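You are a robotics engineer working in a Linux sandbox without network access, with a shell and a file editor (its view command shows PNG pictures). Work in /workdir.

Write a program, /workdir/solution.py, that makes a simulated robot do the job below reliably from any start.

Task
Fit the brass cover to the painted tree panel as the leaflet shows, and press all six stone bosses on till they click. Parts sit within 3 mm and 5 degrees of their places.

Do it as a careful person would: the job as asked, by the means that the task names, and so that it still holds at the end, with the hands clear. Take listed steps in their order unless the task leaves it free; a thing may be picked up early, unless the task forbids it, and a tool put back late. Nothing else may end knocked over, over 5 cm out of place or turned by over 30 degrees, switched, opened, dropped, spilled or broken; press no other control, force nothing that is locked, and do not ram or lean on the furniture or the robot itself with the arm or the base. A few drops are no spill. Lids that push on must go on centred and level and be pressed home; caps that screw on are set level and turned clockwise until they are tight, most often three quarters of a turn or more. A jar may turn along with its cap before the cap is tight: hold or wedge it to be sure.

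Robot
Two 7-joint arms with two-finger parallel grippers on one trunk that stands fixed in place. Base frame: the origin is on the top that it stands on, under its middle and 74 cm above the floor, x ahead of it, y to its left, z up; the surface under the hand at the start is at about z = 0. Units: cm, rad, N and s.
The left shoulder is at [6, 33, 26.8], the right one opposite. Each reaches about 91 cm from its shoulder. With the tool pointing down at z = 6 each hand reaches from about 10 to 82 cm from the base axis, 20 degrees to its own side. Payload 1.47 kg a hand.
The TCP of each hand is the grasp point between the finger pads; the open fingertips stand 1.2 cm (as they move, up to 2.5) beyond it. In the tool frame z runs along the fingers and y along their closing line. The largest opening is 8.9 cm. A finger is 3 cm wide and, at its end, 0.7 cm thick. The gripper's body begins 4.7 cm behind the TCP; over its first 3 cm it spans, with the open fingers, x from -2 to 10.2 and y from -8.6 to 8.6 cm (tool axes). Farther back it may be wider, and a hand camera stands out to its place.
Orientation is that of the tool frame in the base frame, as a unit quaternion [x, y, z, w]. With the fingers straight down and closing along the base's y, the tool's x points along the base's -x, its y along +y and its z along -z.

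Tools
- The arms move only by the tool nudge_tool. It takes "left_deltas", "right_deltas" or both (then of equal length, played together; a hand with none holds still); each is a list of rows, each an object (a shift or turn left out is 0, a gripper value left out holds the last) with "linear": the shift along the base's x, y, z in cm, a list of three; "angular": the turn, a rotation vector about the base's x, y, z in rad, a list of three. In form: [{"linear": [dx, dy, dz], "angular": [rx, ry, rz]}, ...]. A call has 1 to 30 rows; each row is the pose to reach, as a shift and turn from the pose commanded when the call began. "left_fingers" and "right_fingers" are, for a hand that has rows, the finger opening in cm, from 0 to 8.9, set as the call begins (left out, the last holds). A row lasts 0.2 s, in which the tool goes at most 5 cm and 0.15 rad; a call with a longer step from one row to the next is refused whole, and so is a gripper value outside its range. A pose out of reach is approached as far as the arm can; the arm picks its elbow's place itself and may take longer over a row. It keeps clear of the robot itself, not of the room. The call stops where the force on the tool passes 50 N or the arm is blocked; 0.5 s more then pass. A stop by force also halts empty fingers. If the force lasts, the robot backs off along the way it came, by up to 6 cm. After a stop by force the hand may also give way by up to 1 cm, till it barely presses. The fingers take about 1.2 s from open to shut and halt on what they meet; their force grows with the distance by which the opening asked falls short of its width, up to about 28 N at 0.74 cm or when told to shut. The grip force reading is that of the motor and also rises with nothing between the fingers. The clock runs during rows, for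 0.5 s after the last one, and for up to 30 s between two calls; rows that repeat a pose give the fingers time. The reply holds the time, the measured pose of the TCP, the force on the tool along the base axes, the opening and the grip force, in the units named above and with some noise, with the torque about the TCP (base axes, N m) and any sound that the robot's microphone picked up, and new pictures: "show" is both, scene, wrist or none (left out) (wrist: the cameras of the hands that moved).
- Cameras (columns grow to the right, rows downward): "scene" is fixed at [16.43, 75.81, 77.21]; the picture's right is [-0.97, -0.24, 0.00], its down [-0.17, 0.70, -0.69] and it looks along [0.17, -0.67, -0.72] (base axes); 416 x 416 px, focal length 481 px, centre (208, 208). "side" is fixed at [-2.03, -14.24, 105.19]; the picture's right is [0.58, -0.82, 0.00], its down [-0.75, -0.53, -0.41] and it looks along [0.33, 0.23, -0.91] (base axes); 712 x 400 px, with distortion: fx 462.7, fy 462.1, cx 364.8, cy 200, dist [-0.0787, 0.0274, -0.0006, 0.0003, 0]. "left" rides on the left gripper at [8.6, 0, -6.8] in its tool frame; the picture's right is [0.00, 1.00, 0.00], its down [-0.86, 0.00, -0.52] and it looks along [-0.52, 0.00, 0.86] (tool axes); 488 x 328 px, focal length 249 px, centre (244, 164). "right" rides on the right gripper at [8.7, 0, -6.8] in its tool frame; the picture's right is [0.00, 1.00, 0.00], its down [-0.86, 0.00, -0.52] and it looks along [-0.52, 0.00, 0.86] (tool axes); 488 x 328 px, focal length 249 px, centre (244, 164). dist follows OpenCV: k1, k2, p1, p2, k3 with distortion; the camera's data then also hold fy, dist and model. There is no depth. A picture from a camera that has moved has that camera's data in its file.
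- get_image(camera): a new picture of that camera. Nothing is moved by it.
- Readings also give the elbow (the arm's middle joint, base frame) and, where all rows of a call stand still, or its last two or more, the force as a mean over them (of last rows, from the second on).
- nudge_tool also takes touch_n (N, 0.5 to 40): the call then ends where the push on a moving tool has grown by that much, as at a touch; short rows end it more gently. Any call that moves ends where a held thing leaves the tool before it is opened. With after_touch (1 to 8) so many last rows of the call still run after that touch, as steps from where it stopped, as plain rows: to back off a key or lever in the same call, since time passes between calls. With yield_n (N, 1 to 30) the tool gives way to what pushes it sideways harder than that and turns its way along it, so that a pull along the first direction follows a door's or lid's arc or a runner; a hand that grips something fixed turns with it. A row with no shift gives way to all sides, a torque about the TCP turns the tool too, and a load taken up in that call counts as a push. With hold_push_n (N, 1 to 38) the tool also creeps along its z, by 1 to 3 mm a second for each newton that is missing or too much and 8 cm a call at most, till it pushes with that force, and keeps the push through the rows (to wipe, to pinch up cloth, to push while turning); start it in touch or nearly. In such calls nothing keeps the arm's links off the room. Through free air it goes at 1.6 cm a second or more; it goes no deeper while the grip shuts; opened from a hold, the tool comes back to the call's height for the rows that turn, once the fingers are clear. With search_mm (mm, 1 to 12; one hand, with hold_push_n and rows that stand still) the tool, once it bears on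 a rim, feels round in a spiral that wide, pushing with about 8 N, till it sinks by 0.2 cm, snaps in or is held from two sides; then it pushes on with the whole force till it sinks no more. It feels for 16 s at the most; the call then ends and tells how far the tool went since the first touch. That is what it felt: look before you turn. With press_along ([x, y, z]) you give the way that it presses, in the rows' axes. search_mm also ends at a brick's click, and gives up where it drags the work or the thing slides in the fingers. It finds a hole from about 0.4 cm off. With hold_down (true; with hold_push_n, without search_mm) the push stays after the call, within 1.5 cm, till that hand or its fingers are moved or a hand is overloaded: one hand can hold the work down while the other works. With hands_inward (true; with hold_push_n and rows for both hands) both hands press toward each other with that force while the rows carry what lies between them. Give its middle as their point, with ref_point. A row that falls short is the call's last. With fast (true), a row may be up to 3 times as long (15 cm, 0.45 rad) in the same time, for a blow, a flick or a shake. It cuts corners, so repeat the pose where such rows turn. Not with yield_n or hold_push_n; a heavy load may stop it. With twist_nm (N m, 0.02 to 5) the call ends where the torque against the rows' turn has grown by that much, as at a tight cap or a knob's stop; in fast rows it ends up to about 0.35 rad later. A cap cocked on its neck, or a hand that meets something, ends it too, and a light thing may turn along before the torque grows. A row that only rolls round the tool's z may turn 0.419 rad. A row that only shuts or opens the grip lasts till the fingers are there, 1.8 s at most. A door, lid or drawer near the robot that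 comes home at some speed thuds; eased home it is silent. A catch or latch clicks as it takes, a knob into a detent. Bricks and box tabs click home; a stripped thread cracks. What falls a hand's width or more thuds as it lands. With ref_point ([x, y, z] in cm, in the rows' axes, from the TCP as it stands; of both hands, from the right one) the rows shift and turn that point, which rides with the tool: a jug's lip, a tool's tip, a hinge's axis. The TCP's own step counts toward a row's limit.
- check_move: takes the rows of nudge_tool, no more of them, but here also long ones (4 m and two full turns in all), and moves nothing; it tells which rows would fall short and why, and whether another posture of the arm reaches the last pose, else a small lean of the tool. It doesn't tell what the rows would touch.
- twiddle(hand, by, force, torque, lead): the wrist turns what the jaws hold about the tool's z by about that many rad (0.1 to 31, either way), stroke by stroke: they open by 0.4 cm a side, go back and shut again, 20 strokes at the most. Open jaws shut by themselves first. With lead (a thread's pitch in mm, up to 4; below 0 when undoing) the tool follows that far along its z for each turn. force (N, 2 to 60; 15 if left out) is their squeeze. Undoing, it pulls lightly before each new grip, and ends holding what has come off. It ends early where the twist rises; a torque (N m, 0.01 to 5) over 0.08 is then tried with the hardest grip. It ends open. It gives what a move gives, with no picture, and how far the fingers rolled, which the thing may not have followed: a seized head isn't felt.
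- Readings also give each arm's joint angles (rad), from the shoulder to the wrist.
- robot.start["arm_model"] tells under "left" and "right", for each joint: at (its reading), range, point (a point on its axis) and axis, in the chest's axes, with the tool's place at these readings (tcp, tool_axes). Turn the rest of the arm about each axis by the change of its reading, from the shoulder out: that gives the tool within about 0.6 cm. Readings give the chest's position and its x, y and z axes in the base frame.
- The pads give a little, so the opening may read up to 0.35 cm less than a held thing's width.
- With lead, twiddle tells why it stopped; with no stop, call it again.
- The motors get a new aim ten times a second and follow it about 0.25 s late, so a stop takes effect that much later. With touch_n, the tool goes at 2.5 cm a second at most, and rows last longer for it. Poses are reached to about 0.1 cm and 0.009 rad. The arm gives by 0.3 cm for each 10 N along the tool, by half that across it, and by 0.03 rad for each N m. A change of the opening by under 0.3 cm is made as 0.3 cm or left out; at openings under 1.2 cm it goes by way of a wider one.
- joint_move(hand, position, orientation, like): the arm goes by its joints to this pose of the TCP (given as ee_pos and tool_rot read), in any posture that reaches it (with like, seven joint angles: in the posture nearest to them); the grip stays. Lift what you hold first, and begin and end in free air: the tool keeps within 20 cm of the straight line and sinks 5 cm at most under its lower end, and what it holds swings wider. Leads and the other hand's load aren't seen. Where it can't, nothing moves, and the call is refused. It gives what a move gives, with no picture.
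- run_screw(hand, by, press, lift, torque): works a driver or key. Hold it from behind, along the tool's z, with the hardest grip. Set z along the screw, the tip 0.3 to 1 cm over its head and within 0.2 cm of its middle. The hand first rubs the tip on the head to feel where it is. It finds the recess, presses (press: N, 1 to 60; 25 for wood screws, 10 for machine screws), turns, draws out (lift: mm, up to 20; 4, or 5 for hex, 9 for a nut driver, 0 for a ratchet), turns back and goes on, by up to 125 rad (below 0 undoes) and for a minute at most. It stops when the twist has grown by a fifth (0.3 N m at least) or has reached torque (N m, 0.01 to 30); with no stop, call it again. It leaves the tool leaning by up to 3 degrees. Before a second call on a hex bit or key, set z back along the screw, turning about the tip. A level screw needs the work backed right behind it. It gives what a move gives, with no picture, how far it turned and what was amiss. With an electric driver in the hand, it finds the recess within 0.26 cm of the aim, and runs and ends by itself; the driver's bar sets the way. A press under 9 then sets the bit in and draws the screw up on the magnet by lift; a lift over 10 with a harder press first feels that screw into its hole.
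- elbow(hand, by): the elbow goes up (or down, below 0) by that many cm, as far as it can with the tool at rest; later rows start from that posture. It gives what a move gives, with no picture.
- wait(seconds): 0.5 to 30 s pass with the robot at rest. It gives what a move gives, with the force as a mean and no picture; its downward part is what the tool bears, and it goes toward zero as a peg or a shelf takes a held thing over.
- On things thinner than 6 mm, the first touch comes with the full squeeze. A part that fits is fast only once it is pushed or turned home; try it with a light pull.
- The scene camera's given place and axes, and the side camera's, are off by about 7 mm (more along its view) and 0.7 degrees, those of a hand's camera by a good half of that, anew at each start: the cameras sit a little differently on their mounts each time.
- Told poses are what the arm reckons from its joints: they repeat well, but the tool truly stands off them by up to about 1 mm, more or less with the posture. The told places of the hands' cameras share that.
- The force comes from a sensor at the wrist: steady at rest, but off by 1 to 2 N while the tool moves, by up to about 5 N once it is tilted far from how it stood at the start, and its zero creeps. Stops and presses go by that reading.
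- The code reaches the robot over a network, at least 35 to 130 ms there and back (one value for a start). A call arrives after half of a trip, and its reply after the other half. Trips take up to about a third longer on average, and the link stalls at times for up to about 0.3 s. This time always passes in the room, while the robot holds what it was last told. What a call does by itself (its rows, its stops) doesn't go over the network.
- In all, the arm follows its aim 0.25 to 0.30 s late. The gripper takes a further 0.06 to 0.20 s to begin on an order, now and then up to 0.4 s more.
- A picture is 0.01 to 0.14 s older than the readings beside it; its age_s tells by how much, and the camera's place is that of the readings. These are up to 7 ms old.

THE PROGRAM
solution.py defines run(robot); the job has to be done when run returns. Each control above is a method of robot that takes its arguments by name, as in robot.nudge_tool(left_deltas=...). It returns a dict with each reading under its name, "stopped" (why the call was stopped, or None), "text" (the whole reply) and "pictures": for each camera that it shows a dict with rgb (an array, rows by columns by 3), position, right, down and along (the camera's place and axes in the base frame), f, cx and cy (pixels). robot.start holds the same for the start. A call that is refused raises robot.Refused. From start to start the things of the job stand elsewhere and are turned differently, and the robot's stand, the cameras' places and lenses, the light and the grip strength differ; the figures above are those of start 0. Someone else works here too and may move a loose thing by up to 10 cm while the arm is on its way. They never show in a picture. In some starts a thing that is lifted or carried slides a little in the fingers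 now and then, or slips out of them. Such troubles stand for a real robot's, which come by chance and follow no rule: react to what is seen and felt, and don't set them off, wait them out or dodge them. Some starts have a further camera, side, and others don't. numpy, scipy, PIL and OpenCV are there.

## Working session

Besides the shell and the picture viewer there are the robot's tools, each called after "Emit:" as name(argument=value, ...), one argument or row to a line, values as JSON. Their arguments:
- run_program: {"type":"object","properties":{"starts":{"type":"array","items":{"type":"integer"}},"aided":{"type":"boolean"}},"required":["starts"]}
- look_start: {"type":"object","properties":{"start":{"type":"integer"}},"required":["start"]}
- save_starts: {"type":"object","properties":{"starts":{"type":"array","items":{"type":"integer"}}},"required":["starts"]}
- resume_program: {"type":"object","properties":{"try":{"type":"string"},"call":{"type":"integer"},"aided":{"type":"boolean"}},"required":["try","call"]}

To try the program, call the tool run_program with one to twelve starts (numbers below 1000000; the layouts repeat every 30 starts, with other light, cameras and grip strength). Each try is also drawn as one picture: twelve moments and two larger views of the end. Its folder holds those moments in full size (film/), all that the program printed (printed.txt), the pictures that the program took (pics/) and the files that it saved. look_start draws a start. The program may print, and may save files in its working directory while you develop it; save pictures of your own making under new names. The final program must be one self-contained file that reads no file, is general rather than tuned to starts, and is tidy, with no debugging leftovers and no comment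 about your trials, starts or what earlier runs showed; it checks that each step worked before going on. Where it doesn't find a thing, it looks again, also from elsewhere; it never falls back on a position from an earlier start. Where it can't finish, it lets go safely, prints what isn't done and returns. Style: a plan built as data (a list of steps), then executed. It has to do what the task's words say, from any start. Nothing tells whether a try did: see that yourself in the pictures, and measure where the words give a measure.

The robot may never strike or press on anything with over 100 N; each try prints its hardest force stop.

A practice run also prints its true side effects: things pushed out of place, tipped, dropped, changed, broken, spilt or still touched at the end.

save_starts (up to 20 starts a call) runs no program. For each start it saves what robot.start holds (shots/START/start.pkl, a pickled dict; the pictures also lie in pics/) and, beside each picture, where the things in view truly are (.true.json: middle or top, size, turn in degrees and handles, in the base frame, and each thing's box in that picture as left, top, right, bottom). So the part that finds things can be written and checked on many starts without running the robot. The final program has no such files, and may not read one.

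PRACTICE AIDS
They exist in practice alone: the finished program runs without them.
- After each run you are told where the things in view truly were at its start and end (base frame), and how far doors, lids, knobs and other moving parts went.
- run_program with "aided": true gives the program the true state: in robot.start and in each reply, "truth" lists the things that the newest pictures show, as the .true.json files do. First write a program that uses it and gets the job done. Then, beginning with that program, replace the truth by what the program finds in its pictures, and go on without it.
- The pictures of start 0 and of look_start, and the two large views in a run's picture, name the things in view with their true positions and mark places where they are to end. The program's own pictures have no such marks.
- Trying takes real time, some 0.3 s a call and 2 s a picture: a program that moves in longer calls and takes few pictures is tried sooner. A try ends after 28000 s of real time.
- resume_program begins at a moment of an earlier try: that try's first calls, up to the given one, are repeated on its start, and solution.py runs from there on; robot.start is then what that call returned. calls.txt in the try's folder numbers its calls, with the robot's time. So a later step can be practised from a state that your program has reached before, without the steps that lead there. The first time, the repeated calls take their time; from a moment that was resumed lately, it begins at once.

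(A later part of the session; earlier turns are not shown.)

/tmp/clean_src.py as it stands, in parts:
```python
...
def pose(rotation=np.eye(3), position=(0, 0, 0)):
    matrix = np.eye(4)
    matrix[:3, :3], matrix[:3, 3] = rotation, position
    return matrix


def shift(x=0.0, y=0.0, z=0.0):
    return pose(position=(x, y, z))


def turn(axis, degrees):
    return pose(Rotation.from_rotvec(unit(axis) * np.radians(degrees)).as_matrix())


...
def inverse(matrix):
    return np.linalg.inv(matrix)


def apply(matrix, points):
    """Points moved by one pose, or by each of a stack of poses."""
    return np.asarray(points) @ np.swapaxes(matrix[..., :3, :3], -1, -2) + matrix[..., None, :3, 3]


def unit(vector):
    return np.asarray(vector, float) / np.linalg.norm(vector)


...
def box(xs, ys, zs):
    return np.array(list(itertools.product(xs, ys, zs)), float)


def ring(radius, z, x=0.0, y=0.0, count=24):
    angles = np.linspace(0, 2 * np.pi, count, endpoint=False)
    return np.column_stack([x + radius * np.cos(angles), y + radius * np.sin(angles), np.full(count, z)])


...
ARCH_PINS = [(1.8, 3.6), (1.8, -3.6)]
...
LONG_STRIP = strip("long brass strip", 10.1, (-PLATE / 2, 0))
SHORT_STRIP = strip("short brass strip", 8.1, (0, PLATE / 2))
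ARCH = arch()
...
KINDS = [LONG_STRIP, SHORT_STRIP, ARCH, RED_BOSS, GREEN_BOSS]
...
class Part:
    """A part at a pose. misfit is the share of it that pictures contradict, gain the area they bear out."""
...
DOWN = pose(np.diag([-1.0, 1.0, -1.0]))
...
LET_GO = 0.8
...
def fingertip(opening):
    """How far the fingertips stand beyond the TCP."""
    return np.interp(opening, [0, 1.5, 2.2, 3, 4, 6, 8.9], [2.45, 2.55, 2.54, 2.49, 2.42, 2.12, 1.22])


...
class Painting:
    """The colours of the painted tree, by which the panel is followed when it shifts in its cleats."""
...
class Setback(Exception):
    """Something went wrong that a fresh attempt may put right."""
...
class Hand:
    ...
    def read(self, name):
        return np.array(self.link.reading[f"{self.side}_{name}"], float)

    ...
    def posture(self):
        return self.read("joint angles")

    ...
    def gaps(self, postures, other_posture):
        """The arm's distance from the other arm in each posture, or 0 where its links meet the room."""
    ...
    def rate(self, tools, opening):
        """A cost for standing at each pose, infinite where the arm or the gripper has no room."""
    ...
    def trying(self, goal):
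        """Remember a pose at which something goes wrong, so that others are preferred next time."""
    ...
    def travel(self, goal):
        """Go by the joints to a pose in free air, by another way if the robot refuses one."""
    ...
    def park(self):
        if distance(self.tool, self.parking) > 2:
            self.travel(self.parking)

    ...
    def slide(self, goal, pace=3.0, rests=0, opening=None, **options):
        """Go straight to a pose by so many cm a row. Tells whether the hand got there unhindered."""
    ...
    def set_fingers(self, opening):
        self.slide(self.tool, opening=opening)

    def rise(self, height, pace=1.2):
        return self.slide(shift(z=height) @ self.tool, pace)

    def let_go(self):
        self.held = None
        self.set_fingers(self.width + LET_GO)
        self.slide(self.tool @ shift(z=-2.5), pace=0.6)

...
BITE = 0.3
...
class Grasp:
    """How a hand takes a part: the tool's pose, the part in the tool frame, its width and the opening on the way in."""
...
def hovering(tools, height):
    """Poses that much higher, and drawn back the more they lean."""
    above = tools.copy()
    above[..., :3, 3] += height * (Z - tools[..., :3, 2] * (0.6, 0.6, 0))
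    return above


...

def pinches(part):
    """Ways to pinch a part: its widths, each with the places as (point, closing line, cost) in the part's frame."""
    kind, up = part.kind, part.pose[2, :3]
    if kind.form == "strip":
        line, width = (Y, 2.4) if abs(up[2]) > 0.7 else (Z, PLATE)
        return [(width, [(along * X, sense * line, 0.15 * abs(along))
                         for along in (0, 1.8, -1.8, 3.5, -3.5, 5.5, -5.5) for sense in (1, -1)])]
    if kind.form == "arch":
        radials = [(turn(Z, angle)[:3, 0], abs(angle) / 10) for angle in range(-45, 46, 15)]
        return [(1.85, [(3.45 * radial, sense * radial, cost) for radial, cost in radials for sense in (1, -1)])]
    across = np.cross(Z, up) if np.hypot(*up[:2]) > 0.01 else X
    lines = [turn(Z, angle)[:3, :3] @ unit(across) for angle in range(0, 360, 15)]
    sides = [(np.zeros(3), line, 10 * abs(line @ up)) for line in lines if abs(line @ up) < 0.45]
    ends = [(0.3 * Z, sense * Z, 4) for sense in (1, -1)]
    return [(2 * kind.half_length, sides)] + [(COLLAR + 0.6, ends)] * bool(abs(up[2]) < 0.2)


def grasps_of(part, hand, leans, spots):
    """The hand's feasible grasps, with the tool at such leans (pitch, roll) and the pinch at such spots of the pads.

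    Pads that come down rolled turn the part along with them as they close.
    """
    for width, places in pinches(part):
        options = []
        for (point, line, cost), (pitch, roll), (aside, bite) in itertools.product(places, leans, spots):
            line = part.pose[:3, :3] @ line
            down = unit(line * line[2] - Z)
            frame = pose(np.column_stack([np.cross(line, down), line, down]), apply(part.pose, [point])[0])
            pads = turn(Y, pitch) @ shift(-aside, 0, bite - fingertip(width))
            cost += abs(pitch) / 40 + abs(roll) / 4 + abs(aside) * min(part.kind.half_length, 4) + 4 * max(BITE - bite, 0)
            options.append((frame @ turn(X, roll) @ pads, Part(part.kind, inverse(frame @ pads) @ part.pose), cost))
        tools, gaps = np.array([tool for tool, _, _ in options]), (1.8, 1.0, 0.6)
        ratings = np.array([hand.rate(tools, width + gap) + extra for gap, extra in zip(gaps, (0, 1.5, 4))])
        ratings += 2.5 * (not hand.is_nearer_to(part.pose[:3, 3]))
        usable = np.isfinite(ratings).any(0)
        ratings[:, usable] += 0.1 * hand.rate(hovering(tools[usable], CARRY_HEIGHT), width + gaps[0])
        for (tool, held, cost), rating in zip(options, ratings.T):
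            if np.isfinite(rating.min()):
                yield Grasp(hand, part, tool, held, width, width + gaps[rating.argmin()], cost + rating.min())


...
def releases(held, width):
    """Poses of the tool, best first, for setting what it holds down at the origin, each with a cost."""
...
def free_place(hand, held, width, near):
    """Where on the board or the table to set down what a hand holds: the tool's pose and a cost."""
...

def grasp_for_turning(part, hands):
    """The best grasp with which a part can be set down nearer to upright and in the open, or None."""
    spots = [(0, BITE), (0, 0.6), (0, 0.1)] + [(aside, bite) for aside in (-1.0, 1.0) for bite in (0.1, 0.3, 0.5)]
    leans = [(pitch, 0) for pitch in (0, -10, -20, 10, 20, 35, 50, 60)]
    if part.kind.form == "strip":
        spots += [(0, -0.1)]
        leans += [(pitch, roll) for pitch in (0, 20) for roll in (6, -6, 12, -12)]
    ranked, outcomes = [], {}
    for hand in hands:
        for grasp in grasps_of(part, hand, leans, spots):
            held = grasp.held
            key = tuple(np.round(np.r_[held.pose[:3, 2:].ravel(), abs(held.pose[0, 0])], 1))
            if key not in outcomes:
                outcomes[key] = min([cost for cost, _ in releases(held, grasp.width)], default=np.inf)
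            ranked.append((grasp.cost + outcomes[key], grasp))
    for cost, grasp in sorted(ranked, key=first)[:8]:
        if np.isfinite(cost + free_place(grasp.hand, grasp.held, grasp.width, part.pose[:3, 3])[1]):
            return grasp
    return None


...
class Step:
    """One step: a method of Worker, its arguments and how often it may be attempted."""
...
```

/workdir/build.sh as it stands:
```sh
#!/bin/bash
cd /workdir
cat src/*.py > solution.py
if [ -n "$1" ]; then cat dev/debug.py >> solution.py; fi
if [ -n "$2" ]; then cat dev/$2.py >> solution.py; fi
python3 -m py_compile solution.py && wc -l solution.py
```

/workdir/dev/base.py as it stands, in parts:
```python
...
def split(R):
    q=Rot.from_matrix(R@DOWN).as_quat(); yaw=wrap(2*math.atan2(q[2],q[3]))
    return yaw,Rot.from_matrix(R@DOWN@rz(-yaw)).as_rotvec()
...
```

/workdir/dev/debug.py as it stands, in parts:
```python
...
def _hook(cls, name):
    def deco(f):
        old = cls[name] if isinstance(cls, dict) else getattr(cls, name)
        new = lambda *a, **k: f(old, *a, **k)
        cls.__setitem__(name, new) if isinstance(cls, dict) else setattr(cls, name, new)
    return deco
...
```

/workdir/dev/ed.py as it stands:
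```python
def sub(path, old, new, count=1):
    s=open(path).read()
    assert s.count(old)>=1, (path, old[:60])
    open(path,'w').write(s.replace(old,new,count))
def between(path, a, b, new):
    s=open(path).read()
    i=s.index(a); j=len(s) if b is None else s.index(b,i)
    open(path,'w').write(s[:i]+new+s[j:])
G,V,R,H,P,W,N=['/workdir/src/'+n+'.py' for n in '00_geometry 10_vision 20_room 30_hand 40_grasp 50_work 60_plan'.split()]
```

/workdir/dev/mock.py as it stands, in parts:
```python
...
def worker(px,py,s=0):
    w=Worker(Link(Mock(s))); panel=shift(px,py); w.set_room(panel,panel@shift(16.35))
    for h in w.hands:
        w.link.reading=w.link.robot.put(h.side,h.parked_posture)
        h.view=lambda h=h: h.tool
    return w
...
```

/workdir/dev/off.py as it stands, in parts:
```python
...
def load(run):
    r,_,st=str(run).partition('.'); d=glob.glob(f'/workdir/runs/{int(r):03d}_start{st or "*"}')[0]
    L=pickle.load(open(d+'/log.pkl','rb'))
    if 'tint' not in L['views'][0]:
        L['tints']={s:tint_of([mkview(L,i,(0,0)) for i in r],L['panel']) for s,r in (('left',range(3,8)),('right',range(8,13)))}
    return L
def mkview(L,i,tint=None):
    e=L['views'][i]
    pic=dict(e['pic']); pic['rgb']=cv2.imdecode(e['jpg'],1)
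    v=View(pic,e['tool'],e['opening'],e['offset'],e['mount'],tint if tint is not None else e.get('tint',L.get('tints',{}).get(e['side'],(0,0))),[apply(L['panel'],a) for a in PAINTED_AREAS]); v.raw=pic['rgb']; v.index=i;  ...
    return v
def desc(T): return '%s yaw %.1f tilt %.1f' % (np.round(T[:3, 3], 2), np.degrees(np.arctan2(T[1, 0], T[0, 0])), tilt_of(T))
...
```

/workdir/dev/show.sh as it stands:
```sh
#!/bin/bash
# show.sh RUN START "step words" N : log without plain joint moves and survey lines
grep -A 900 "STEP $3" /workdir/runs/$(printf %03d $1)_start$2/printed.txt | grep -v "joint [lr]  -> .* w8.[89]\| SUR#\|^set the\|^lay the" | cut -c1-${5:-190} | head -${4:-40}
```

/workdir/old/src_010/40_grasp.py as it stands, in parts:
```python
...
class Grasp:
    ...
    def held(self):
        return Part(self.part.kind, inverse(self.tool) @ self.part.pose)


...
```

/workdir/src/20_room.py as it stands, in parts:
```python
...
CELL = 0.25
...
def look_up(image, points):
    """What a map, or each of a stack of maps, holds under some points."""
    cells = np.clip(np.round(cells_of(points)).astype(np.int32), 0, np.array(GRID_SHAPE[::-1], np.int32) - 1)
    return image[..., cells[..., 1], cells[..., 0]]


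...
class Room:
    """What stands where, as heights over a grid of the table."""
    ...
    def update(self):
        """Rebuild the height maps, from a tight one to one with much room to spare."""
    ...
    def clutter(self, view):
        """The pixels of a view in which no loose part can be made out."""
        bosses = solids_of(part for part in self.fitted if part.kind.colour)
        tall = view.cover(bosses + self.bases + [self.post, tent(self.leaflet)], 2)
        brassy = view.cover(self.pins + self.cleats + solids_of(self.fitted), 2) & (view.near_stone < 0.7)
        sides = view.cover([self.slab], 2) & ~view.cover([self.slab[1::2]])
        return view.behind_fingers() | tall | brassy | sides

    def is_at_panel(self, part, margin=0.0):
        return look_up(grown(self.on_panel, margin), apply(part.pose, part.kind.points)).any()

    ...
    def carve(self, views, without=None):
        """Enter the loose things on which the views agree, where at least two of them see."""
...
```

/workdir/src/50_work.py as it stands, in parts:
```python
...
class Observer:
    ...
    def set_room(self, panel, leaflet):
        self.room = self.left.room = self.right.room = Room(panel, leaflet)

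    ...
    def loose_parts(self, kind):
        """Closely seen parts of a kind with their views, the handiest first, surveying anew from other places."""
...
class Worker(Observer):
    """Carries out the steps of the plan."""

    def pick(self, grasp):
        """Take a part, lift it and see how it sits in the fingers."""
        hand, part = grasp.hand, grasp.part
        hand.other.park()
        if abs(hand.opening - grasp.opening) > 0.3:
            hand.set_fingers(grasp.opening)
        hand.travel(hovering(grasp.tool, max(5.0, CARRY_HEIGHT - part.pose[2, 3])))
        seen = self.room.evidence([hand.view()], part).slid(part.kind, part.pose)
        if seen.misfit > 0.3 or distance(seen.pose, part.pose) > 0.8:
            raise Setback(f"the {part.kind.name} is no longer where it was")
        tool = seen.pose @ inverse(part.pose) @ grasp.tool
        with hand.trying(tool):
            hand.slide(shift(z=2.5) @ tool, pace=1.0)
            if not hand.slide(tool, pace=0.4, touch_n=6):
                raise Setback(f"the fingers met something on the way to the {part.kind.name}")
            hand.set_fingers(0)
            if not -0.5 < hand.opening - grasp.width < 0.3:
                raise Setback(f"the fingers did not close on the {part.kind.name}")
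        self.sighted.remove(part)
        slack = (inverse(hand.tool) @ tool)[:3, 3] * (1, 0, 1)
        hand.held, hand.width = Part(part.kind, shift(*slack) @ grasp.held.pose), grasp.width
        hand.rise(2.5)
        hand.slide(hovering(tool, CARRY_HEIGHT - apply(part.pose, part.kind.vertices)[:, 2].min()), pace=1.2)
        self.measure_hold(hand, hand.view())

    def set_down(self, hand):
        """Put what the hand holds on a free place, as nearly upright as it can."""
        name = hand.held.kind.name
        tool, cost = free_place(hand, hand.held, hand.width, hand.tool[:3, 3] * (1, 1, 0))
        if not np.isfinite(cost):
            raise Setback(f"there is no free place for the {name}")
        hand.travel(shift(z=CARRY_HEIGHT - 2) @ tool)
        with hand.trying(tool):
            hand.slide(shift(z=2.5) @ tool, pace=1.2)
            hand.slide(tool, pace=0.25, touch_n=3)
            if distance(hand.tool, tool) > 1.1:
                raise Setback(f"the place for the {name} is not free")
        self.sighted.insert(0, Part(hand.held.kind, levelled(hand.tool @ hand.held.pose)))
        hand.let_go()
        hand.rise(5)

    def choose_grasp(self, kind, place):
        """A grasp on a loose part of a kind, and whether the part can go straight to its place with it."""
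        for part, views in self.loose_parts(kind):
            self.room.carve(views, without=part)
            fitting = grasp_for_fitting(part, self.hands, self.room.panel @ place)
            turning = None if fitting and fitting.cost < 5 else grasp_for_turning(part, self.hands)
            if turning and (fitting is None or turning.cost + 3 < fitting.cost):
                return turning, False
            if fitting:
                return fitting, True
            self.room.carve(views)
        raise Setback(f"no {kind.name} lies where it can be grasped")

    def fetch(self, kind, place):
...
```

```bash
cd /workdir && cp -r src old/src_021pre && python3 - <<'E'
exec(open('dev/ed.py').read())
sub(P,'''def pinches(part):''','''def is_upturned(held):
    """Whether a strip or the arch is held by its underside."""
    return held.kind.form != "boss" and held.pose[2, 2] > 0.3


def pinches(part):''')
sub(P,'''        return [(1.85, [(3.45 * radial, sense * radial, cost) for radial, cost in radials for sense in (1, -1)])]
''','''        return [(1.85, [(3.45 * radial, sense * radial, cost) for radial, cost in radials for sense in (1, -1)]),
                (2.2, [(np.array([-0.5, y, 0]), sense * Y, 12) for _, y in ARCH_PINS for sense in (1, -1)])]
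''')
sub(P,'''def grasps_of(part, hand, leans, spots):''','''def pinch_frame(point, line):
    """The frame at a point whose y is a closing line and whose z points as far down as it can."""
    down = unit(line * line[2] - Z)
    return pose(np.column_stack([np.cross(line, down), line, down]), point)


def grasps_of(part, hand, leans, spots):''')
sub(P,'''            line = part.pose[:3, :3] @ line
            down = unit(line * line[2] - Z)
            frame = pose(np.column_stack([np.cross(line, down), line, down]), apply(part.pose, [point])[0])
''','''            frame = pinch_frame(apply(part.pose, [point])[0], part.pose[:3, :3] @ line)
''')
sub(P,'''def grasp_for_turning(part, hands):''','''def meeting(giver, held, width):
    """Where a hand shows an upturned part's top to the other: the other's grasp, or None, and a cost."""
    facing = turn(X, 90 if giver.side == "left" else -90)
    poses = np.array([shift(*spot) @ turn(Z, yaw) @ facing @ turn(Z, spin) for spin in range(0, 360, 90)
                      for spot in box((30, 38), (-6, 0, 6), (20, 26)) for yaw in (0, 30, -30)])
    giving = giver.rate(poses @ inverse(held.pose), width + LET_GO)
    taken, best = apply(inverse(held.pose), [fingertip(width) * Z])[0], (None, np.inf)
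    for span, places in pinches(Part(held.kind, np.eye(4))):
        for point, line, cost in places:
            if np.linalg.norm(point - taken) > 5:
                grip = pinch_frame(point, line) @ shift(z=BITE - fingertip(span))
                costs = cost + giving + sum(giver.other.rate(poses @ grip @ shift(z=-back), span + 1.8) for back in (0, 9))
                if costs.min() < best[1]:
                    part = Part(held.kind, poses[costs.argmin()])
                    grasp = Grasp(giver.other, part, part.pose @ grip, Part(held.kind, inverse(grip)), span, span + 1.8, cost)
                    best = (grasp, costs.min())
    return best


def grasp_for_turning(part, hands):''')
sub(P,'''                outcomes[key] = min([cost for cost, _ in releases(held, grasp.width)], default=np.inf)
''','''                outcomes[key] = min([cost for cost, _ in releases(held, grasp.width)] + [40 if is_upturned(held) else np.inf])
''')
sub(P,'''        if np.isfinite(cost + free_place(grasp.hand, grasp.held, grasp.width, part.pose[:3, 3])[1]):
            return grasp
    return None
''','''        hold = (grasp.hand, grasp.held, grasp.width)
        if np.isfinite(cost + (meeting(*hold) if is_upturned(grasp.held) else free_place(*hold, part.pose[:3, 3]))[1]):
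            return grasp
    return None


def way_to_drag(part, hands):
    """A cost, a hand, its pose with the shut fingertips on a hemmed-in part, and the shift toward the open."""
    points = apply(part.pose, part.kind.points)
    floor = (hands[0].room.heights[0] < points[:, 2].min() + 0.5) & hands[0].room.on_table
    space = np.minimum(cv2.distanceTransform(floor.astype(np.uint8), cv2.DIST_L2, 3) * CELL, 4)
    move = max(ring(4, 0), key=lambda move: look_up(space, points + np.linspace(0, move, 5)[:, None]).mean())
    middle = apply(part.pose, [pinches(part)[0][1][0][0]])[0]
    middle[2] = points[np.linalg.norm((points - middle)[:, :2], axis=1) < 2, 2].max()
    ways = list(itertools.product((0, 0.12), range(0, 360, 15), (0, 20, 40, 55)))
    tools = np.array([shift(*middle + share * move) @ turn(Z, yaw) @ DOWN @ turn(Y, pitch) @ shift(1.5 * (pitch > 0), 0, -fingertip(0))
                      for share, yaw, pitch in ways])
    options = []
    for hand in hands:
        costs = hand.rate(shift(z=0.3) @ tools, 0) + hand.rate(shift(*move) @ tools, 0) + np.array(ways) @ (10, 0, 0.05)
        options.append((costs.min(), hand, tools[costs.argmin()], move))
    return min(options, key=first)
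''')
sub(W,'''        with hand.trying(tool):
            hand.slide(shift(z=2.5) @ tool, pace=1.0)
            if not hand.slide(tool, pace=0.4, touch_n=6):
                raise Setback(f"the fingers met something on the way to the {part.kind.name}")
            hand.set_fingers(0)
            if not -0.5 < hand.opening - grasp.width < 0.3:
                raise Setback(f"the fingers did not close on the {part.kind.name}")
        self.sighted.remove(part)
        slack = (inverse(hand.tool) @ tool)[:3, 3] * (1, 0, 1)
        hand.held, hand.width = Part(part.kind, shift(*slack) @ grasp.held.pose), grasp.width
''','''        self.take(grasp, shift(z=2.5) @ tool, tool)
        self.sighted.remove(part)
''')
sub(W,'''    def pick(self, grasp):''','''    def take(self, grasp, near, tool):
        """Feel the way from a near pose to that of a grasp, and close the fingers on the part."""
        hand, kind = grasp.hand, grasp.part.kind
        hand.width = grasp.width
        with hand.trying(tool):
            hand.slide(near, pace=1.0)
            if not hand.slide(tool, pace=0.4, touch_n=6):
                raise Setback(f"the fingers met something on the way to the {kind.name}")
            hand.set_fingers(0)
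            if not -0.5 < hand.opening - grasp.width < 0.3:
                raise Setback(f"the fingers did not close on the {kind.name}")
        slack = (inverse(hand.tool) @ tool)[:3, 3] * (1, 0, 1)
        hand.held = Part(kind, shift(*slack) @ grasp.held.pose)

    def pick(self, grasp):''')
sub(W,'''    def set_down(self, hand):
        """Put what the hand holds on a free place, as nearly upright as it can."""
        name = hand.held.kind.name
''','''    def hand_over(self, giver):
        """Pass an upturned part to the other hand, which takes it by its top."""
        grasp, taker = meeting(giver, giver.held, giver.width)[0], giver.other
        if grasp is None:
            raise Setback(f"the {giver.held.kind.name} cannot be turned over")
        taker.park()
        taker.set_fingers(grasp.opening)
        giver.travel(grasp.part.pose @ inverse(giver.held.pose))
        taker.travel(grasp.tool @ shift(z=-9))
        try:
            self.take(grasp, grasp.tool @ shift(z=-2.5), grasp.tool)
        finally:
            leaver = giver if taker.held else taker
            leaver.let_go()
            leaver.slide(leaver.tool @ shift(z=-7), pace=1.2)
            leaver.park()
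        return taker

    def drag(self, part):
        """Draw a hemmed-in part into the open under the shut fingertips."""
        cost, hand, tool, move = way_to_drag(part, self.hands)
        if np.isfinite(cost):
            hand.other.park()
            hand.set_fingers(0)
            hand.travel(hovering(tool, 6))
            hand.mishaps.append(tool)
            hand.slide(shift(z=1.5) @ tool, pace=1.0)
            if not hand.slide(shift(z=-1.2) @ tool, pace=0.25, touch_n=4):
                hand.slide(shift(*move) @ hand.tool, pace=0.25, hold_push_n=10, press_along=[0, 0, -1])
            hand.rise(6)
            raise Setback(f"the {part.kind.name} was hemmed in and had to be drawn out")

    def set_down(self, hand):
        """Put what the hand holds on a free place, as nearly upright as it can."""
        if is_upturned(hand.held):
            hand = self.hand_over(hand)
        name = hand.held.kind.name
''')
sub(W,'''        for part, views in self.loose_parts(kind):
            self.room.carve(views, without=part)''','''        for count, (part, views) in enumerate(self.loose_parts(kind), 1):
            self.room.carve(views, without=part)''')
sub(W,'''                return fitting, True
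            self.room.carve(views)''','''                return fitting, True
            if count >= self.loose_counts[kind] or self.room.is_at_panel(part):
                self.drag(part)
            self.room.carve(views)''')
E
cat > /tmp/t1.py <<'E'
exec(open('/workdir/dev/off.py').read()); exec(open('/workdir/dev/mock.py').read())
for px,py in ((30.9,-5),(35.9,5),(30.9,-15)):
  for kind,pos,yaw in ((LONG_STRIP,(0,12),5),(LONG_STRIP,(0,-13),175),(SHORT_STRIP,(-14,0),92),(ARCH,(0,15),30),(ARCH,(0,-15),200)):
    w=worker(px,py)
    part=Part(kind,shift(px+pos[0],py+pos[1],1.8)@turn(Z,yaw)@turn(X,180))
    t=time.time(); g=grasp_for_turning(part,w.hands)
    if g is None: print(px,py,kind.name,'NONE'); continue
    m,c=meeting(g.hand,g.held,g.width)
    print(px,py,kind.name,g.hand.side,'held',desc(g.held.pose),'| meet',m.part.pose[:3,3],m.part.pose[:3,0],m.part.pose[:3,2],'taker',m.held.pose[:3,3],'cost %.1f'%c,'%.1fs'%(time.time()-t))
    h=g.hand; h.travel(hovering(g.tool,8)); h.set_fingers(g.width); h.held=g.held; h.width=g.width
    n=len(w.link.robot.moves)
    try:
        h.other.set_fingers(m.opening)
        h.travel(m.part.pose@inverse(g.held.pose)); h.other.travel(m.tool@shift(z=-9))
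        print('    ',[(s[0],np.round(p).tolist()) for s,p,q in w.link.robot.moves[n:]]); print('    ',h.posture,h.other.posture,h.gaps(h.posture[None],h.other.posture))
    except Setback as e: print('   ',e)
E
python3 /tmp/t1.py
```

```text
30.9 -5 long brass strip left held [-5.5  -0.    1.93] yaw 0.0 tilt 0.0 | meet [38.  6. 20.] [-0. -0. -1.] [ 0. -1.  0.] taker [ 0.   -0.    2.23] cost 0.4 2.9s
     [('l', [33.0, 14.0, 16.0]), ('l', [26.0, 12.0, 11.0]), ('l', [38.0, 8.0, 14.0]), ('r', [38.0, -5.0, 20.0])]
     [-0.07  0.31  0.08  2.58  1.57  1.54  0.25] [0.08 0.11 0.02 2.62 1.67 1.53 0.41] [21.86]
30.9 -5 long brass strip right held [-1.77  0.    2.54] yaw -180.0 tilt 10.0 | meet [38.  6. 20.] [-0. -0.  1.] [0. 1. 0.] taker [3.5  0.   2.23] cost 1.1 2.0s
     [('r', [31.0, -18.0, 16.0]), ('r', [24.0, -4.0, 15.0]), ('r', [38.0, 4.0, 18.0]), ('l', [39.0, 34.0, 27.0]), ('l', [38.0, 17.0, 24.0])]
     [0.21 0.39 0.14 2.49 1.93 1.6  0.23] [-0.3   0.02 -0.    2.6   1.31  1.72  0.5 ] [22.29]
30.9 -5 short brass strip right held [-0.    0.    2.23] yaw 0.0 tilt 10.0 | meet [38.  6. 20.] [ 0.  0. -1.] [0. 1. 0.] taker [-5.5  -0.    2.23] cost 1.0 2.0sTraceback (most recent call last):
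  File "/tmp/t1.py", line 10, in <module>
    h=g.hand; h.travel(hovering(g.tool,8)); h.set_fingers(g.width); h.held=g.held; h.width=g.width
              ~~~~~~~~^^^^^^^^^^^^^^^^^^^^
  File "/tmp/clean_src.py", line 1099, in travel
    raise Setback(f"the {self.side} hand finds no clear way")
Setback: the right hand finds no clear way
```

```bash
cd /workdir && sed -i 's/h=g.hand; h.travel/h=g.hand; h.set_fingers(g.opening); h.travel/' /tmp/t1.py && python3 /tmp/t1.py
```

```text
30.9 -5 long brass strip left held [-5.5  -0.    1.93] yaw 0.0 tilt 0.0 | meet [38.  6. 20.] [-0. -0. -1.] [ 0. -1.  0.] taker [ 0.   -0.    2.23] cost 0.4 2.2s
     [('l', [33.0, 14.0, 16.0]), ('l', [26.0, 12.0, 11.0]), ('l', [38.0, 8.0, 14.0]), ('r', [38.0, -5.0, 20.0])]
     [-0.07  0.31  0.08  2.58  1.57  1.54  0.25] [0.08 0.11 0.02 2.62 1.67 1.53 0.41] [21.86]
30.9 -5 long brass strip right held [-1.77  0.    2.54] yaw -180.0 tilt 10.0 | meet [38.  6. 20.] [-0. -0.  1.] [0. 1. 0.] taker [3.5  0.   2.23] cost 1.1 2.2s
     [('r', [31.0, -18.0, 16.0]), ('r', [24.0, -4.0, 15.0]), ('r', [38.0, 4.0, 18.0]), ('l', [39.0, 34.0, 27.0]), ('l', [38.0, 17.0, 24.0])]
     [0.21 0.39 0.14 2.49 1.93 1.6  0.23] [-0.3   0.02 -0.    2.6   1.31  1.72  0.5 ] [22.29]
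30.9 -5 short brass strip right held [-0.    0.    2.23] yaw 0.0 tilt 10.0 | meet [38.  6. 20.] [ 0.  0. -1.] [0. 1. 0.] taker [-5.5  -0.    2.23] cost 1.0 2.3s
     [('r', [28.0, -11.0, 16.0]), ('r', [18.0, -3.0, 14.0]), ('r', [38.0, 4.0, 20.0]), ('l', [41.0, 35.0, 23.0]), ('l', [38.0, 17.0, 15.0])]
     [0.24 0.33 0.12 2.51 1.95 1.6  0.27] [-0.37  0.34  0.08  2.53  1.28  1.62  0.27] [21.81]
30.9 -5 brass arch left held [0.   3.45 2.24] yaw -90.0 tilt 10.0 | meet [38. -6. 26.] [-0. -0. -1.] [ 0. -1.  0.] taker [0.5  3.6  2.24] cost 12.3 2.0s
     [('l', [27.0, 4.0, 12.0]), ('l', [38.0, -4.0, 23.0]), ('r', [40.0, -28.0, 29.0]), ('r', [42.0, -17.0, 27.0])]
     [ 0.28  0.19  0.06  2.41  1.71  1.47 -1.04] [-0.28  0.03  0.    2.49  1.34  1.73  0.61] [21.9]
30.9 -5 brass arch right held [0.   3.45 2.24] yaw -90.0 tilt 0.0 | meet [38.  6. 20.] [-0. -0.  1.] [0. 1. 0.] taker [-0.5  -3.6   2.24] cost 12.3 1.9s
     [('r', [32.0, -21.0, 16.0]), ('r', [38.0, 4.0, 23.0]), ('l', [42.0, 34.0, 26.0]), ('l', [42.0, 17.0, 20.0])]
     [ 0.4   0.05  0.    2.56  1.92  1.37 -1.08] [-0.33  0.24  0.06  2.46  1.32  1.67  0.43] [22.14]
35.9 5 long brass strip left held [-5.5   0.    1.93] yaw 0.0 tilt 0.0 | meet [38. -6. 26.] [-0. -0. -1.] [ 0. -1.  0.] taker [ 0.   -0.    2.23] cost 0.6 2.7s
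     [('l', [38.0, 17.0, 16.0]), ('l', [29.0, 5.0, 14.0]), ('l', [38.0, -4.0, 21.0]), ('r', [38.0, -28.0, 29.0]), ('r', [38.0, -17.0, 26.0])]
     [0.37 0.15 0.04 2.54 1.94 1.39 0.41] [-0.29 -0.06 -0.02  2.6   1.31  1.74  0.57] [21.86]
35.9 5 long brass strip right held [-1.8   0.    1.93] yaw 180.0 tilt 0.0 | meet [38.  6. 20.] [-0. -0.  1.] [0. 1. 0.] taker [3.5  0.   2.23] cost 1.1 2.3s
     [('r', [35.0, -1.0, 24.0]), ('r', [26.0, 3.0, 17.0]), ('r', [38.0, 4.0, 18.0]), ('l', [39.0, 34.0, 27.0]), ('l', [38.0, 17.0, 24.0])]
     [0.33 0.23 0.07 2.53 1.94 1.41 0.35] [-0.3   0.02 -0.    2.6   1.31  1.72  0.5 ] [21.81]
35.9 5 short brass strip right held [-0.    0.    2.23] yaw 0.0 tilt 0.0 | meet [38.  6. 26.] [1. 0. 0.] [0. 1. 0.] taker [-5.5  -0.    2.23] cost 1.3 2.5s
     [('r', [21.0, 3.0, 13.0]), ('r', [38.0, 4.0, 26.0]), ('l', [42.0, 34.0, 29.0]), ('l', [44.0, 17.0, 26.0])]
     [ 0.43 -0.02 -0.02  2.56  1.91  1.34 -1.01] [-0.28  0.09  0.02  2.42  1.36  1.72 -0.96] [22.15]
35.9 5 brass arch left held [-0.    3.45  2.24] yaw -90.0 tilt 10.0 | meet [38. -6. 20.] [-0. -0. -1.] [ 0. -1.  0.] taker [0.5  3.6  2.24] cost 12.3 2.0s
     [('l', [36.0, 21.0, 16.0]), ('l', [29.0, 7.0, 13.0]), ('l', [38.0, -4.0, 17.0]), ('r', [40.0, -28.0, 27.0]), ('r', [42.0, -17.0, 21.0])]
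     [ 0.21  0.37  0.13  2.37  1.7   1.46 -1.18] [-0.32  0.21  0.05  2.47  1.32  1.68  0.45] [21.9]
35.9 5 brass arch right held [0.   3.45 2.24] yaw -90.0 tilt 10.0 | meet [38.  6. 20.] [-0. -0.  1.] [0. 1. 0.] taker [-0.5  -3.6   2.24] cost 12.3 2.0s
     [('r', [29.0, -10.0, 16.0]), ('r', [23.0, -4.0, 15.0]), ('r', [38.0, 4.0, 23.0]), ('l', [42.0, 34.0, 26.0]), ('l', [42.0, 17.0, 20.0])]
     [ 0.29  0.17  0.05  2.42  1.71  1.47 -1.02] [-0.33  0.24  0.06  2.46  1.32  1.67  0.43] [21.9]
30.9 -15 long brass strip left held [-5.5   0.    1.93] yaw 0.0 tilt 0.0 | meet [38.  6. 20.] [-0. -0. -1.] [ 0. -1.  0.] taker [ 0.   -0.    2.23] cost 0.4 2.7s
     [('l', [26.0, 4.0, 16.0]), ('l', [23.0, 8.0, 10.0]), ('l', [38.0, 8.0, 14.0]), ('r', [38.0, -5.0, 20.0])]
     [-0.07  0.31  0.08  2.58  1.57  1.54  0.25] [0.08 0.11 0.02 2.62 1.67 1.53 0.41] [21.86]
30.9 -15 long brass strip right held [-1.77  0.    2.54] yaw -180.0 tilt 10.0 | meet [38. -6. 20.] [-0. -0.  1.] [0. 1. 0.] taker [3.5  0.   2.23] cost 1.0 2.1s
     [('r', [24.0, -21.0, 16.0]), ('r', [21.0, -12.0, 16.0]), ('r', [38.0, -8.0, 18.0]), ('l', [43.0, 25.0, 29.0]), ('l', [38.0, 5.0, 24.0])]
     [-0.12  0.35  0.09  2.56  1.57  1.72  0.23] [ 0.13 -0.01 -0.02  2.64  1.67  1.52  0.51] [22.29]
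30.9 -15 short brass strip right held [0.   0.   2.23] yaw 0.0 tilt 10.0 | meet [38.  6. 20.] [ 0.  0. -1.] [0. 1. 0.] taker [-5.5  -0.    2.23] cost 1.0 2.2s
     [('r', [28.0, -14.0, 16.0]), ('r', [18.0, -4.0, 14.0]), ('r', [38.0, 4.0, 20.0]), ('l', [41.0, 35.0, 23.0]), ('l', [38.0, 17.0, 15.0])]
     [0.24 0.33 0.12 2.51 1.95 1.6  0.27] [-0.37  0.34  0.08  2.53  1.28  1.62  0.27] [21.81]
30.9 -15 brass arch left held [0.   3.45 2.24] yaw -90.0 tilt 0.0 | meet [38. -6. 20.] [-0. -0. -1.] [ 0. -1.  0.] taker [0.5  3.6  2.24] cost 12.3 2.0s
     [('l', [31.0, 2.0, 16.0]), ('l', [24.0, -0.0, 12.0]), ('l', [38.0, -4.0, 17.0]), ('r', [40.0, -28.0, 27.0]), ('r', [42.0, -17.0, 21.0])]
     [ 0.3   0.28  0.09  2.52  1.93  1.42 -1.26] [-0.32  0.21  0.05  2.47  1.32  1.68  0.45] [22.14]
30.9 -15 brass arch right held [ 0.   -3.45  2.24] yaw 104.8 tilt 10.0 | meet [38.  6. 20.] [-1.  0. -0.] [0. 1. 0.] taker [-0.5  -3.6   2.24] cost 12.6 1.6s
     [('r', [35.0, 4.0, 19.0]), ('l', [40.0, 34.0, 27.0]), ('l', [38.0, 17.0, 24.0])]
     [ 0.27  0.32  0.11  2.57  1.92  1.62 -0.03] [-0.3   0.03  0.    2.58  1.31  1.72 -1.06] [22.38]
```

```bash
cd /workdir && cat > dev/mkresume.py <<'E'
"""python3 dev/mkresume.py RUN.START NTH_DROP STEPS -> dev/resume.py (./build.sh dev resume); prints the call number"""
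exec(open('/workdir/dev/off.py').read())
import base64, zlib, re
key, nth, nsteps = sys.argv[1], int(sys.argv[2]), int(sys.argv[3])
r, st = key.split('.'); d = f'/workdir/runs/{int(r):03d}_start{st}'
L = load(key); lines = open(d + '/printed.txt').read().split('\n')
word = sys.argv[4] if len(sys.argv) > 4 else 'DROPPED'
k = [i for i, l in enumerate(lines) if l.startswith(word)][nth]
last = [l for l in lines[:k] if l.startswith('   .')][-1]; call, t = map(int, re.match(r'\s+\.(\d+) t(\d+)', last).groups())
i = min(range(len(L['views'])), key=lambda i: abs(L['views'][i]['time'] - t))
e = L['views'][i]; hands = {v['side']: (v['mount'], v['offset'], v['tint']) for v in L['views'][:i + 15]}
first_cal = [j for j, v in enumerate(L['views']) if v['panel'] is not None][:5]
views = []
for j in first_cal:
    L['views'][j]['mount'] = hands['left'][0]; views.append(mkview(L, j))
room = Room(L['panel'], L['leaflet']); P = Painting(views, L['panel'], [room.clutter(v) for v in views])
s0 = pickle.load(open(f'/workdir/shots/{int(st) % 30}/start.pkl', 'rb'))
state = dict(panel=L['panel'], leaflet=L['leaflet'], now=e['panel'], places=e['places'], hands=hands, painting=(P.points, P.colours), model={k: s0[k] for k in ('arm_model', 'chest position', 'chest axes')})
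open('/workdir/dev/resume.py', 'w').write(f'''
# ======== RESUME HARNESS ========
import base64 as _b64, zlib as _zl
_ST = _pk.loads(_zl.decompress(_b64.b64decode({base64.b64encode(zlib.compress(pickle.dumps(state)))!r})))
def _restore(self):
    self.set_room(_ST['panel'], _ST['leaflet']); self.room.panel = _ST['now']
    for n, p in _ST['places']:
        kind = [k for k in KINDS if k.name == n][0]; self.room.places.append((kind, p)); self.loose_counts[kind] -= 1
    self.room.update()
    for h in self.hands: h.mount, h.offset, h.tint = _ST['hands'][h.side]
    self.painting = Painting.__new__(Painting); self.painting.points, self.painting.colours = _ST['painting']
_plain = build_plan
def build_plan():
    steps = _plain()[4:]
    k = [i for i, s in enumerate(steps) if s.action is Worker.put_on][len(_ST['places'])]
    return [Step('restore', _restore)] + steps[k:k + {nsteps}]
@_hook(Arm, '__init__')
def _(old, self, start, side):
    old(self, start if 'arm_model' in start else _ST['model'], side)
''')
print('try', d.split('/')[-1], 'call', call, 't', t, lines[k])
E
python3 dev/mkresume.py 20.3 1 1 && ./build.sh dev resume && grep -n -B3 -A3 "^$(grep -B3 DROPPED runs/020_start3/printed.txt | grep '^   \.' | tail -1 | sed 's/^ *\.\([0-9]*\).*/\1/')\b" runs/020_start3/calls.txt | cut -c1-200; head -3 runs/020_start3/calls.txt
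```

```text
try 020_start3 call 169 t 282 DROPPED long brass strip from [-1.7  8. ] to ([-0.2, 11.2, 1.8], -173.0, 180)
1944 solution.py
166-166 276.6 s joint_move
167-167 278.9 s joint_move
168-168 280.1 s nudge_tool
169:169 281.7 s nudge_tool
170-170 281.8 s get_image
171-171 283.6 s nudge_tool
172-172 285.4 s joint_move
1 2.2 s joint_move
2 4.4 s joint_move
3 7.5 s joint_move
```

Emit:
resume_program(
  try="020_start3",
  call=169,
  aided=true,
)

```text
start 3: the program ran to its end; ended at 557 s after 158 calls; force stops 0; side effects: none; picture: runs/021_start3/film.png
truly, at the start (base frame, cm): long brass strip middle [37.9, 7.0, 1.8], turned 0.0 degrees; long brass strip middle [37.9, 13.5, 1.8], turned 0.0 degrees; short brass strip middle [52.0, -36.5, 1.6], turned 160.0 degrees; short brass strip middle [34.8, -32.7, 1.8], turned 112.0 degrees; brass arch middle [23.9, -25.9, 1.8], turned 164.0 degrees; red stone boss middle [25.0, 23.4, 2.2], turned -99.0 degrees; red stone boss middle [42.5, 18.8, 2.2], turned 7.0 degrees; red stone boss middle [39.2, 27.3, 2.2], turned 33.0 degrees; red stone boss middle [45.0, 23.4, 2.2], turned 64.0 degrees; green stone boss middle [31.4, 1.3, 2.2], turned -138.0 degrees; green stone boss middle [49.6, 27.2, 2.2], turned 11.0 degrees; painted tree panel middle [35.9, -10.0, 3.5], turned -90.0 degrees; brass cover work board middle [35.9, -10.0, 1.0], turned -90.0 degrees; brass cover leaflet middle [61.9, -10.0, 13.3], turned -90.0 degrees
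truly, at the end (base frame, cm): long brass strip middle [35.9, -16.9, 4.2], turned 0.0 degrees; long brass strip middle [35.9, -3.1, 4.2], turned 0.0 degrees; short brass strip middle [52.0, -36.5, 1.6], turned 160.0 degrees; short brass strip middle [34.8, -32.7, 1.8], turned 112.0 degrees; brass arch middle [23.9, -25.9, 1.8], turned 164.0 degrees; red stone boss middle [25.0, 23.4, 2.2], turned -99.0 degrees; red stone boss middle [42.5, 18.8, 2.2], turned 7.0 degrees; red stone boss middle [39.2, 27.3, 2.2], turned 33.0 degrees; red stone boss middle [45.0, 23.4, 2.2], turned 64.0 degrees; green stone boss middle [31.0, 8.2, 2.2], turned 130.0 degrees; green stone boss middle [49.6, 27.2, 2.2], turned 11.0 degrees
```

```bash
cd /workdir && dev/show.sh 21 3 "lay the left" 120 170 | tail -n +8
```

```text
   .54 t375 nudge l  -> [41.29, 1.89, 6.55] F[0.0, -0.2, 0.2] w3.35 
   .55 t377 nudge l {'touch_n': 6} -> [41.22, 1.9, 4.07] F[-0.2, 0.3, 2.3] w3.35 
   .56 t379 nudge l {'left_fingers': 0.0} -> [41.27, 1.91, 4.02] F[-0.1, -0.1, 0.1] w0.00 
SETBACK the fingers did not close on the long brass strip
   .57 t380 nudge l {'left_fingers': 0.8} -> [41.27, 1.91, 4.01] F[-0.2, 0.0, 0.2] w0.81 
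   .58 t382 nudge l  -> [41.27, 1.94, 11.5] F[0.1, -0.3, 0.0] w0.81 
   .59 t384 nudge l {'left_fingers': 8.9} -> [41.27, 1.94, 11.47] F[0.1, -0.3, 0.2] w8.87 
 REC#22 long brass strip v40 [31.35  4.78  1.8 ] yaw 8.4 tilt 180.0 misfit 0.008 gain 1.20 TRUE [-0.05 -0.08  0.  ] long br yaw -172.0 tilt 180
PICK left long brass strip tool [27.89  4.27  4.03] yaw -171.6 tilt 180.0 held [-3.5   0.    2.23] yaw -180.0 tilt 0.0 open 4.2 cost 1.5
   .101 t459 nudge l {'left_fingers': 4.2} -> [28.09, -4.1, 19.02] F[-0.1, -0.3, 0.4] w4.25 
   .102 t461 joint l  -> [28.44, -0.12, 14.51] F[-0.2, -0.6, 0.4] w4.25 
   .103 t463 joint l  -> [27.89, 4.3, 10.21] F[-0.1, -0.4, 0.4] w4.25 
 FIT#23 long brass strip [42] [31.35  4.77  1.8 ] yaw 8.4 tilt 180.0 moved [-0.    0.01  0.  ] [ 0.  0. -0.] misfit 0.003 gain 0.96
   .105 t465 nudge l  -> [27.93, 4.21, 6.59] F[-0.1, -0.2, 0.2] w4.25 
   .106 t467 nudge l {'touch_n': 6} -> [27.8, 4.28, 3.97] F[-0.4, -0.2, 0.4] w4.25 
   .107 t468 nudge l {'left_fingers': 0.0} -> [27.87, 4.31, 3.96] F[-0.2, 0.0, 0.5] w2.39 
   .108 t469 nudge l  -> [27.83, 4.3, 6.47] F[-0.2, -0.2, -0.5] w2.39 
   .109 t471 nudge l  -> [27.88, 4.29, 10.83] F[-0.1, -0.3, -0.5] w2.39 
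 FIT#24 long brass strip [43] [31.38  4.75  8.65] yaw 7.8 tilt 179.6 moved [0.02 0.04 0.01] [-0.  -0.1  0.1] misfit 0.001 gain 0.88
 HOLD long brass strip v43 () changed [-0.02 -0.04  0.01] tilt 179.6 ERR(tool) [ 0.08 -0.04  0.05] long br yaw -172.0 tilt 179
   .111 t473 nudge r {'right_fingers': 4.2} -> [38.42, -46.07, 42.03] F[0.0, 0.3, -0.1] w4.19 
   .112 t475 joint l  -> [17.88, 11.28, 14.85] F[-0.1, -0.6, -0.3] w2.39 
   .113 t478 joint l  -> [16.79, 9.13, 12.94] F[-0.5, 0.0, -0.3] w2.39 
   .114 t480 joint l  -> [38.09, 8.15, 16.43] F[-0.5, 1.3, 1.1] w2.39 
   .115 t482 joint r  -> [37.89, -5.18, 21.76] F[0.6, 1.3, -0.2] w4.19 
   .116 t484 nudge r  -> [37.93, 1.43, 21.86] F[0.9, 1.4, -0.3] w4.19 
   .117 t486 nudge r {'touch_n': 6} -> [37.91, 3.84, 21.77] F[0.4, 1.5, -0.2] w4.19 
   .118 t488 nudge r {'right_fingers': 0.0} -> [37.97, 3.76, 21.79] F[1.1, 1.5, -0.5] w2.39 
   .119 t489 nudge l {'left_fingers': 3.2} -> [38.04, 8.2, 16.43] F[-0.7, 1.2, 1.7] w3.19 
   .120 t491 nudge l  -> [38.08, 10.69, 16.44] F[-0.7, 1.1, 1.6] w3.19 
   .121 t493 nudge l  -> [37.97, 17.66, 16.43] F[-0.8, 1.3, 1.9] w3.19 
   .122 t494 joint l  -> [40.05, 34.34, 24.1] F[-0.8, 0.2, 0.5] w3.19 
   .123 t496 joint l  -> [34.29, 56.77, 42.03] F[-0.2, -0.1, 0.2] w3.19 
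 FREE ('[36.32  4.39  4.12] yaw 20.0 tilt 180.0', '[38.   5.   1.8] yaw -160.0 tilt 0.0') 0.2
   .124 t502 joint r  -> [40.35, 11.39, 22.07] F[0.3, -0.1, -1.4] w2.39 
   .125 t503 joint r  -> [36.26, 4.45, 10.07] F[-0.1, 0.4, -1.2] w2.39 
   .126 t504 nudge r  -> [36.2, 4.44, 6.63] F[-0.1, 0.3, -0.8] w2.39 
   .127 t507 nudge r {'touch_n': 3} -> [36.24, 4.52, 4.13] F[0.2, 0.4, -0.6] w2.39 
   .128 t508 nudge r {'right_fingers': 3.2} -> [36.33, 4.53, 4.14] F[0.2, 0.4, -0.2] w3.19 
   .129 t510 nudge r  -> [36.24, 4.49, 6.61] F[0.0, 0.1, -0.3] w3.19 
   .130 t512 nudge r  -> [36.25, 4.51, 11.68] F[-0.1, 0.3, 0.0] w3.19 
   .131 t514 joint r  -> [49.42, -21.79, 27.66] F[-0.1, 0.1, -0.3] w3.19 
   .132 t516 joint r  -> [38.33, -46.04, 41.97] F[-0.1, 0.3, -0.1] w3.19 
   .133 t517 nudge l {'left_fingers': 8.9} -> [34.32, 56.78, 41.98] F[-0.1, -0.1, 0.1] w8.87 
 REC#25 long brass strip v44 [38.15  5.12  1.8 ] yaw -160.0 tilt 0.0 misfit 0.008 gain 1.17 TRUE [-0.05 -0.02  0.  ] long br yaw 20.0 tilt 0
PICK left long brass strip tool [36.46  4.51  4.03] yaw -160.0 tilt 180.0 held [-1.8   0.    2.23] yaw -0.0 tilt 180.0 open 4.2 cost 1.5
   .138 t526 nudge l {'left_fingers': 4.2} -> [36.56, -4.37, 18.98] F[-0.1, -0.4, 0.1] w4.15 
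   .139 t528 joint l  -> [37.0, -0.11, 14.52] F[-0.1, -0.4, 0.2] w4.15 
   .140 t530 joint l  -> [36.43, 4.53, 10.22] F[-0.4, -0.2, 0.2] w4.15 
 FIT#26 long brass strip [46] [38.14  5.11  1.8 ] yaw -160.1 tilt 0.0 moved [0.02 0.01 0.  ] [ 0.   0.  -0.1] misfit 0.003 gain 0.98
   .142 t532 nudge l  -> [36.48, 4.44, 6.5] F[-0.1, -0.2, 0.2] w4.15 
   .143 t534 nudge l {'touch_n': 6} -> [36.46, 4.49, 4.05] F[-0.5, -0.3, -0.1] w4.15 
   .144 t535 nudge l {'left_fingers': 0.0} -> [36.45, 4.51, 4.07] F[-0.6, 0.0, 0.9] w2.39 
   .145 t536 nudge l  -> [36.41, 4.54, 6.55] F[-0.2, -0.3, -0.9] w2.39 
   .146 t538 nudge l  -> [36.47, 4.49, 10.91] F[-0.3, -0.4, -0.7] w2.39 
 FIT#27 long brass strip [47] [38.2   5.06  8.61] yaw -159.9 tilt 0.1 moved [-0.04  0.06 -0.03] [ 0.   0.  -0.1] misfit 0.020 gain 0.88
 HOLD long brass strip v47 () changed [-0.04 -0.06  0.03] tilt 0.1 ERR(tool) [-0.01  0.04  0.01] long br yaw 20.0 tilt 0
   .148 t540 joint l  -> [34.11, -2.96, 10.9] F[-0.3, -0.1, -0.6] w2.39 
 HOVER long brass strip v48 ERR(tool) [0.04 0.02 0.01] long br yaw 0.0 tilt 0
 PANEL v48 [ 35.9 -10.    0. ] yaw 0.1 tilt 0.0
   .150 t542 nudge l  -> [34.12, -3.1, 9.59] F[-0.1, -0.2, -0.6] w2.39 
   .151 t543 nudge l  -> [34.05, -3.04, 8.94] F[-0.3, -0.3, -0.6] w2.39 
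   .152 t549 nudge l {'touch_n': 7} -> [34.07, -3.14, 6.47] F[-0.3, -0.2, 0.4] w2.39 stopped in row 25 (left hand): the force on the tool changed by as muc
 DEPTH True [ 0.01 -0.09 -0.03]
   .153 t550 nudge l {'left_fingers': 3.2} -> [34.1, -3.04, 6.45] F[-0.1, -0.2, 0.0] w3.19 
   .154 t551 nudge l  -> [34.03, -3.14, 9.01] F[-0.3, -0.4, 0.1] w3.19 
   .155 t553 nudge l  -> [34.08, -3.08, 12.97] F[-0.1, -0.1, 0.1] w3.19 
 PANEL v49 [35.89 -9.98  0.  ] yaw 0.2 tilt 0.0
 JUDGE#28 long brass strip [49] misfit 0.004 gain 0.96
   .157 t555 joint l  -> [50.15, 28.54, 27.81] F[-0.2, -0.1, 0.1] w3.19 
   .158 t557 joint l  -> [34.28, 56.79, 42.01] F[-0.2, -0.3, 0.3] w3.19 
The cover is fitted.
real 513 s, cpu 59 s
                                                                                                                                                                          
```

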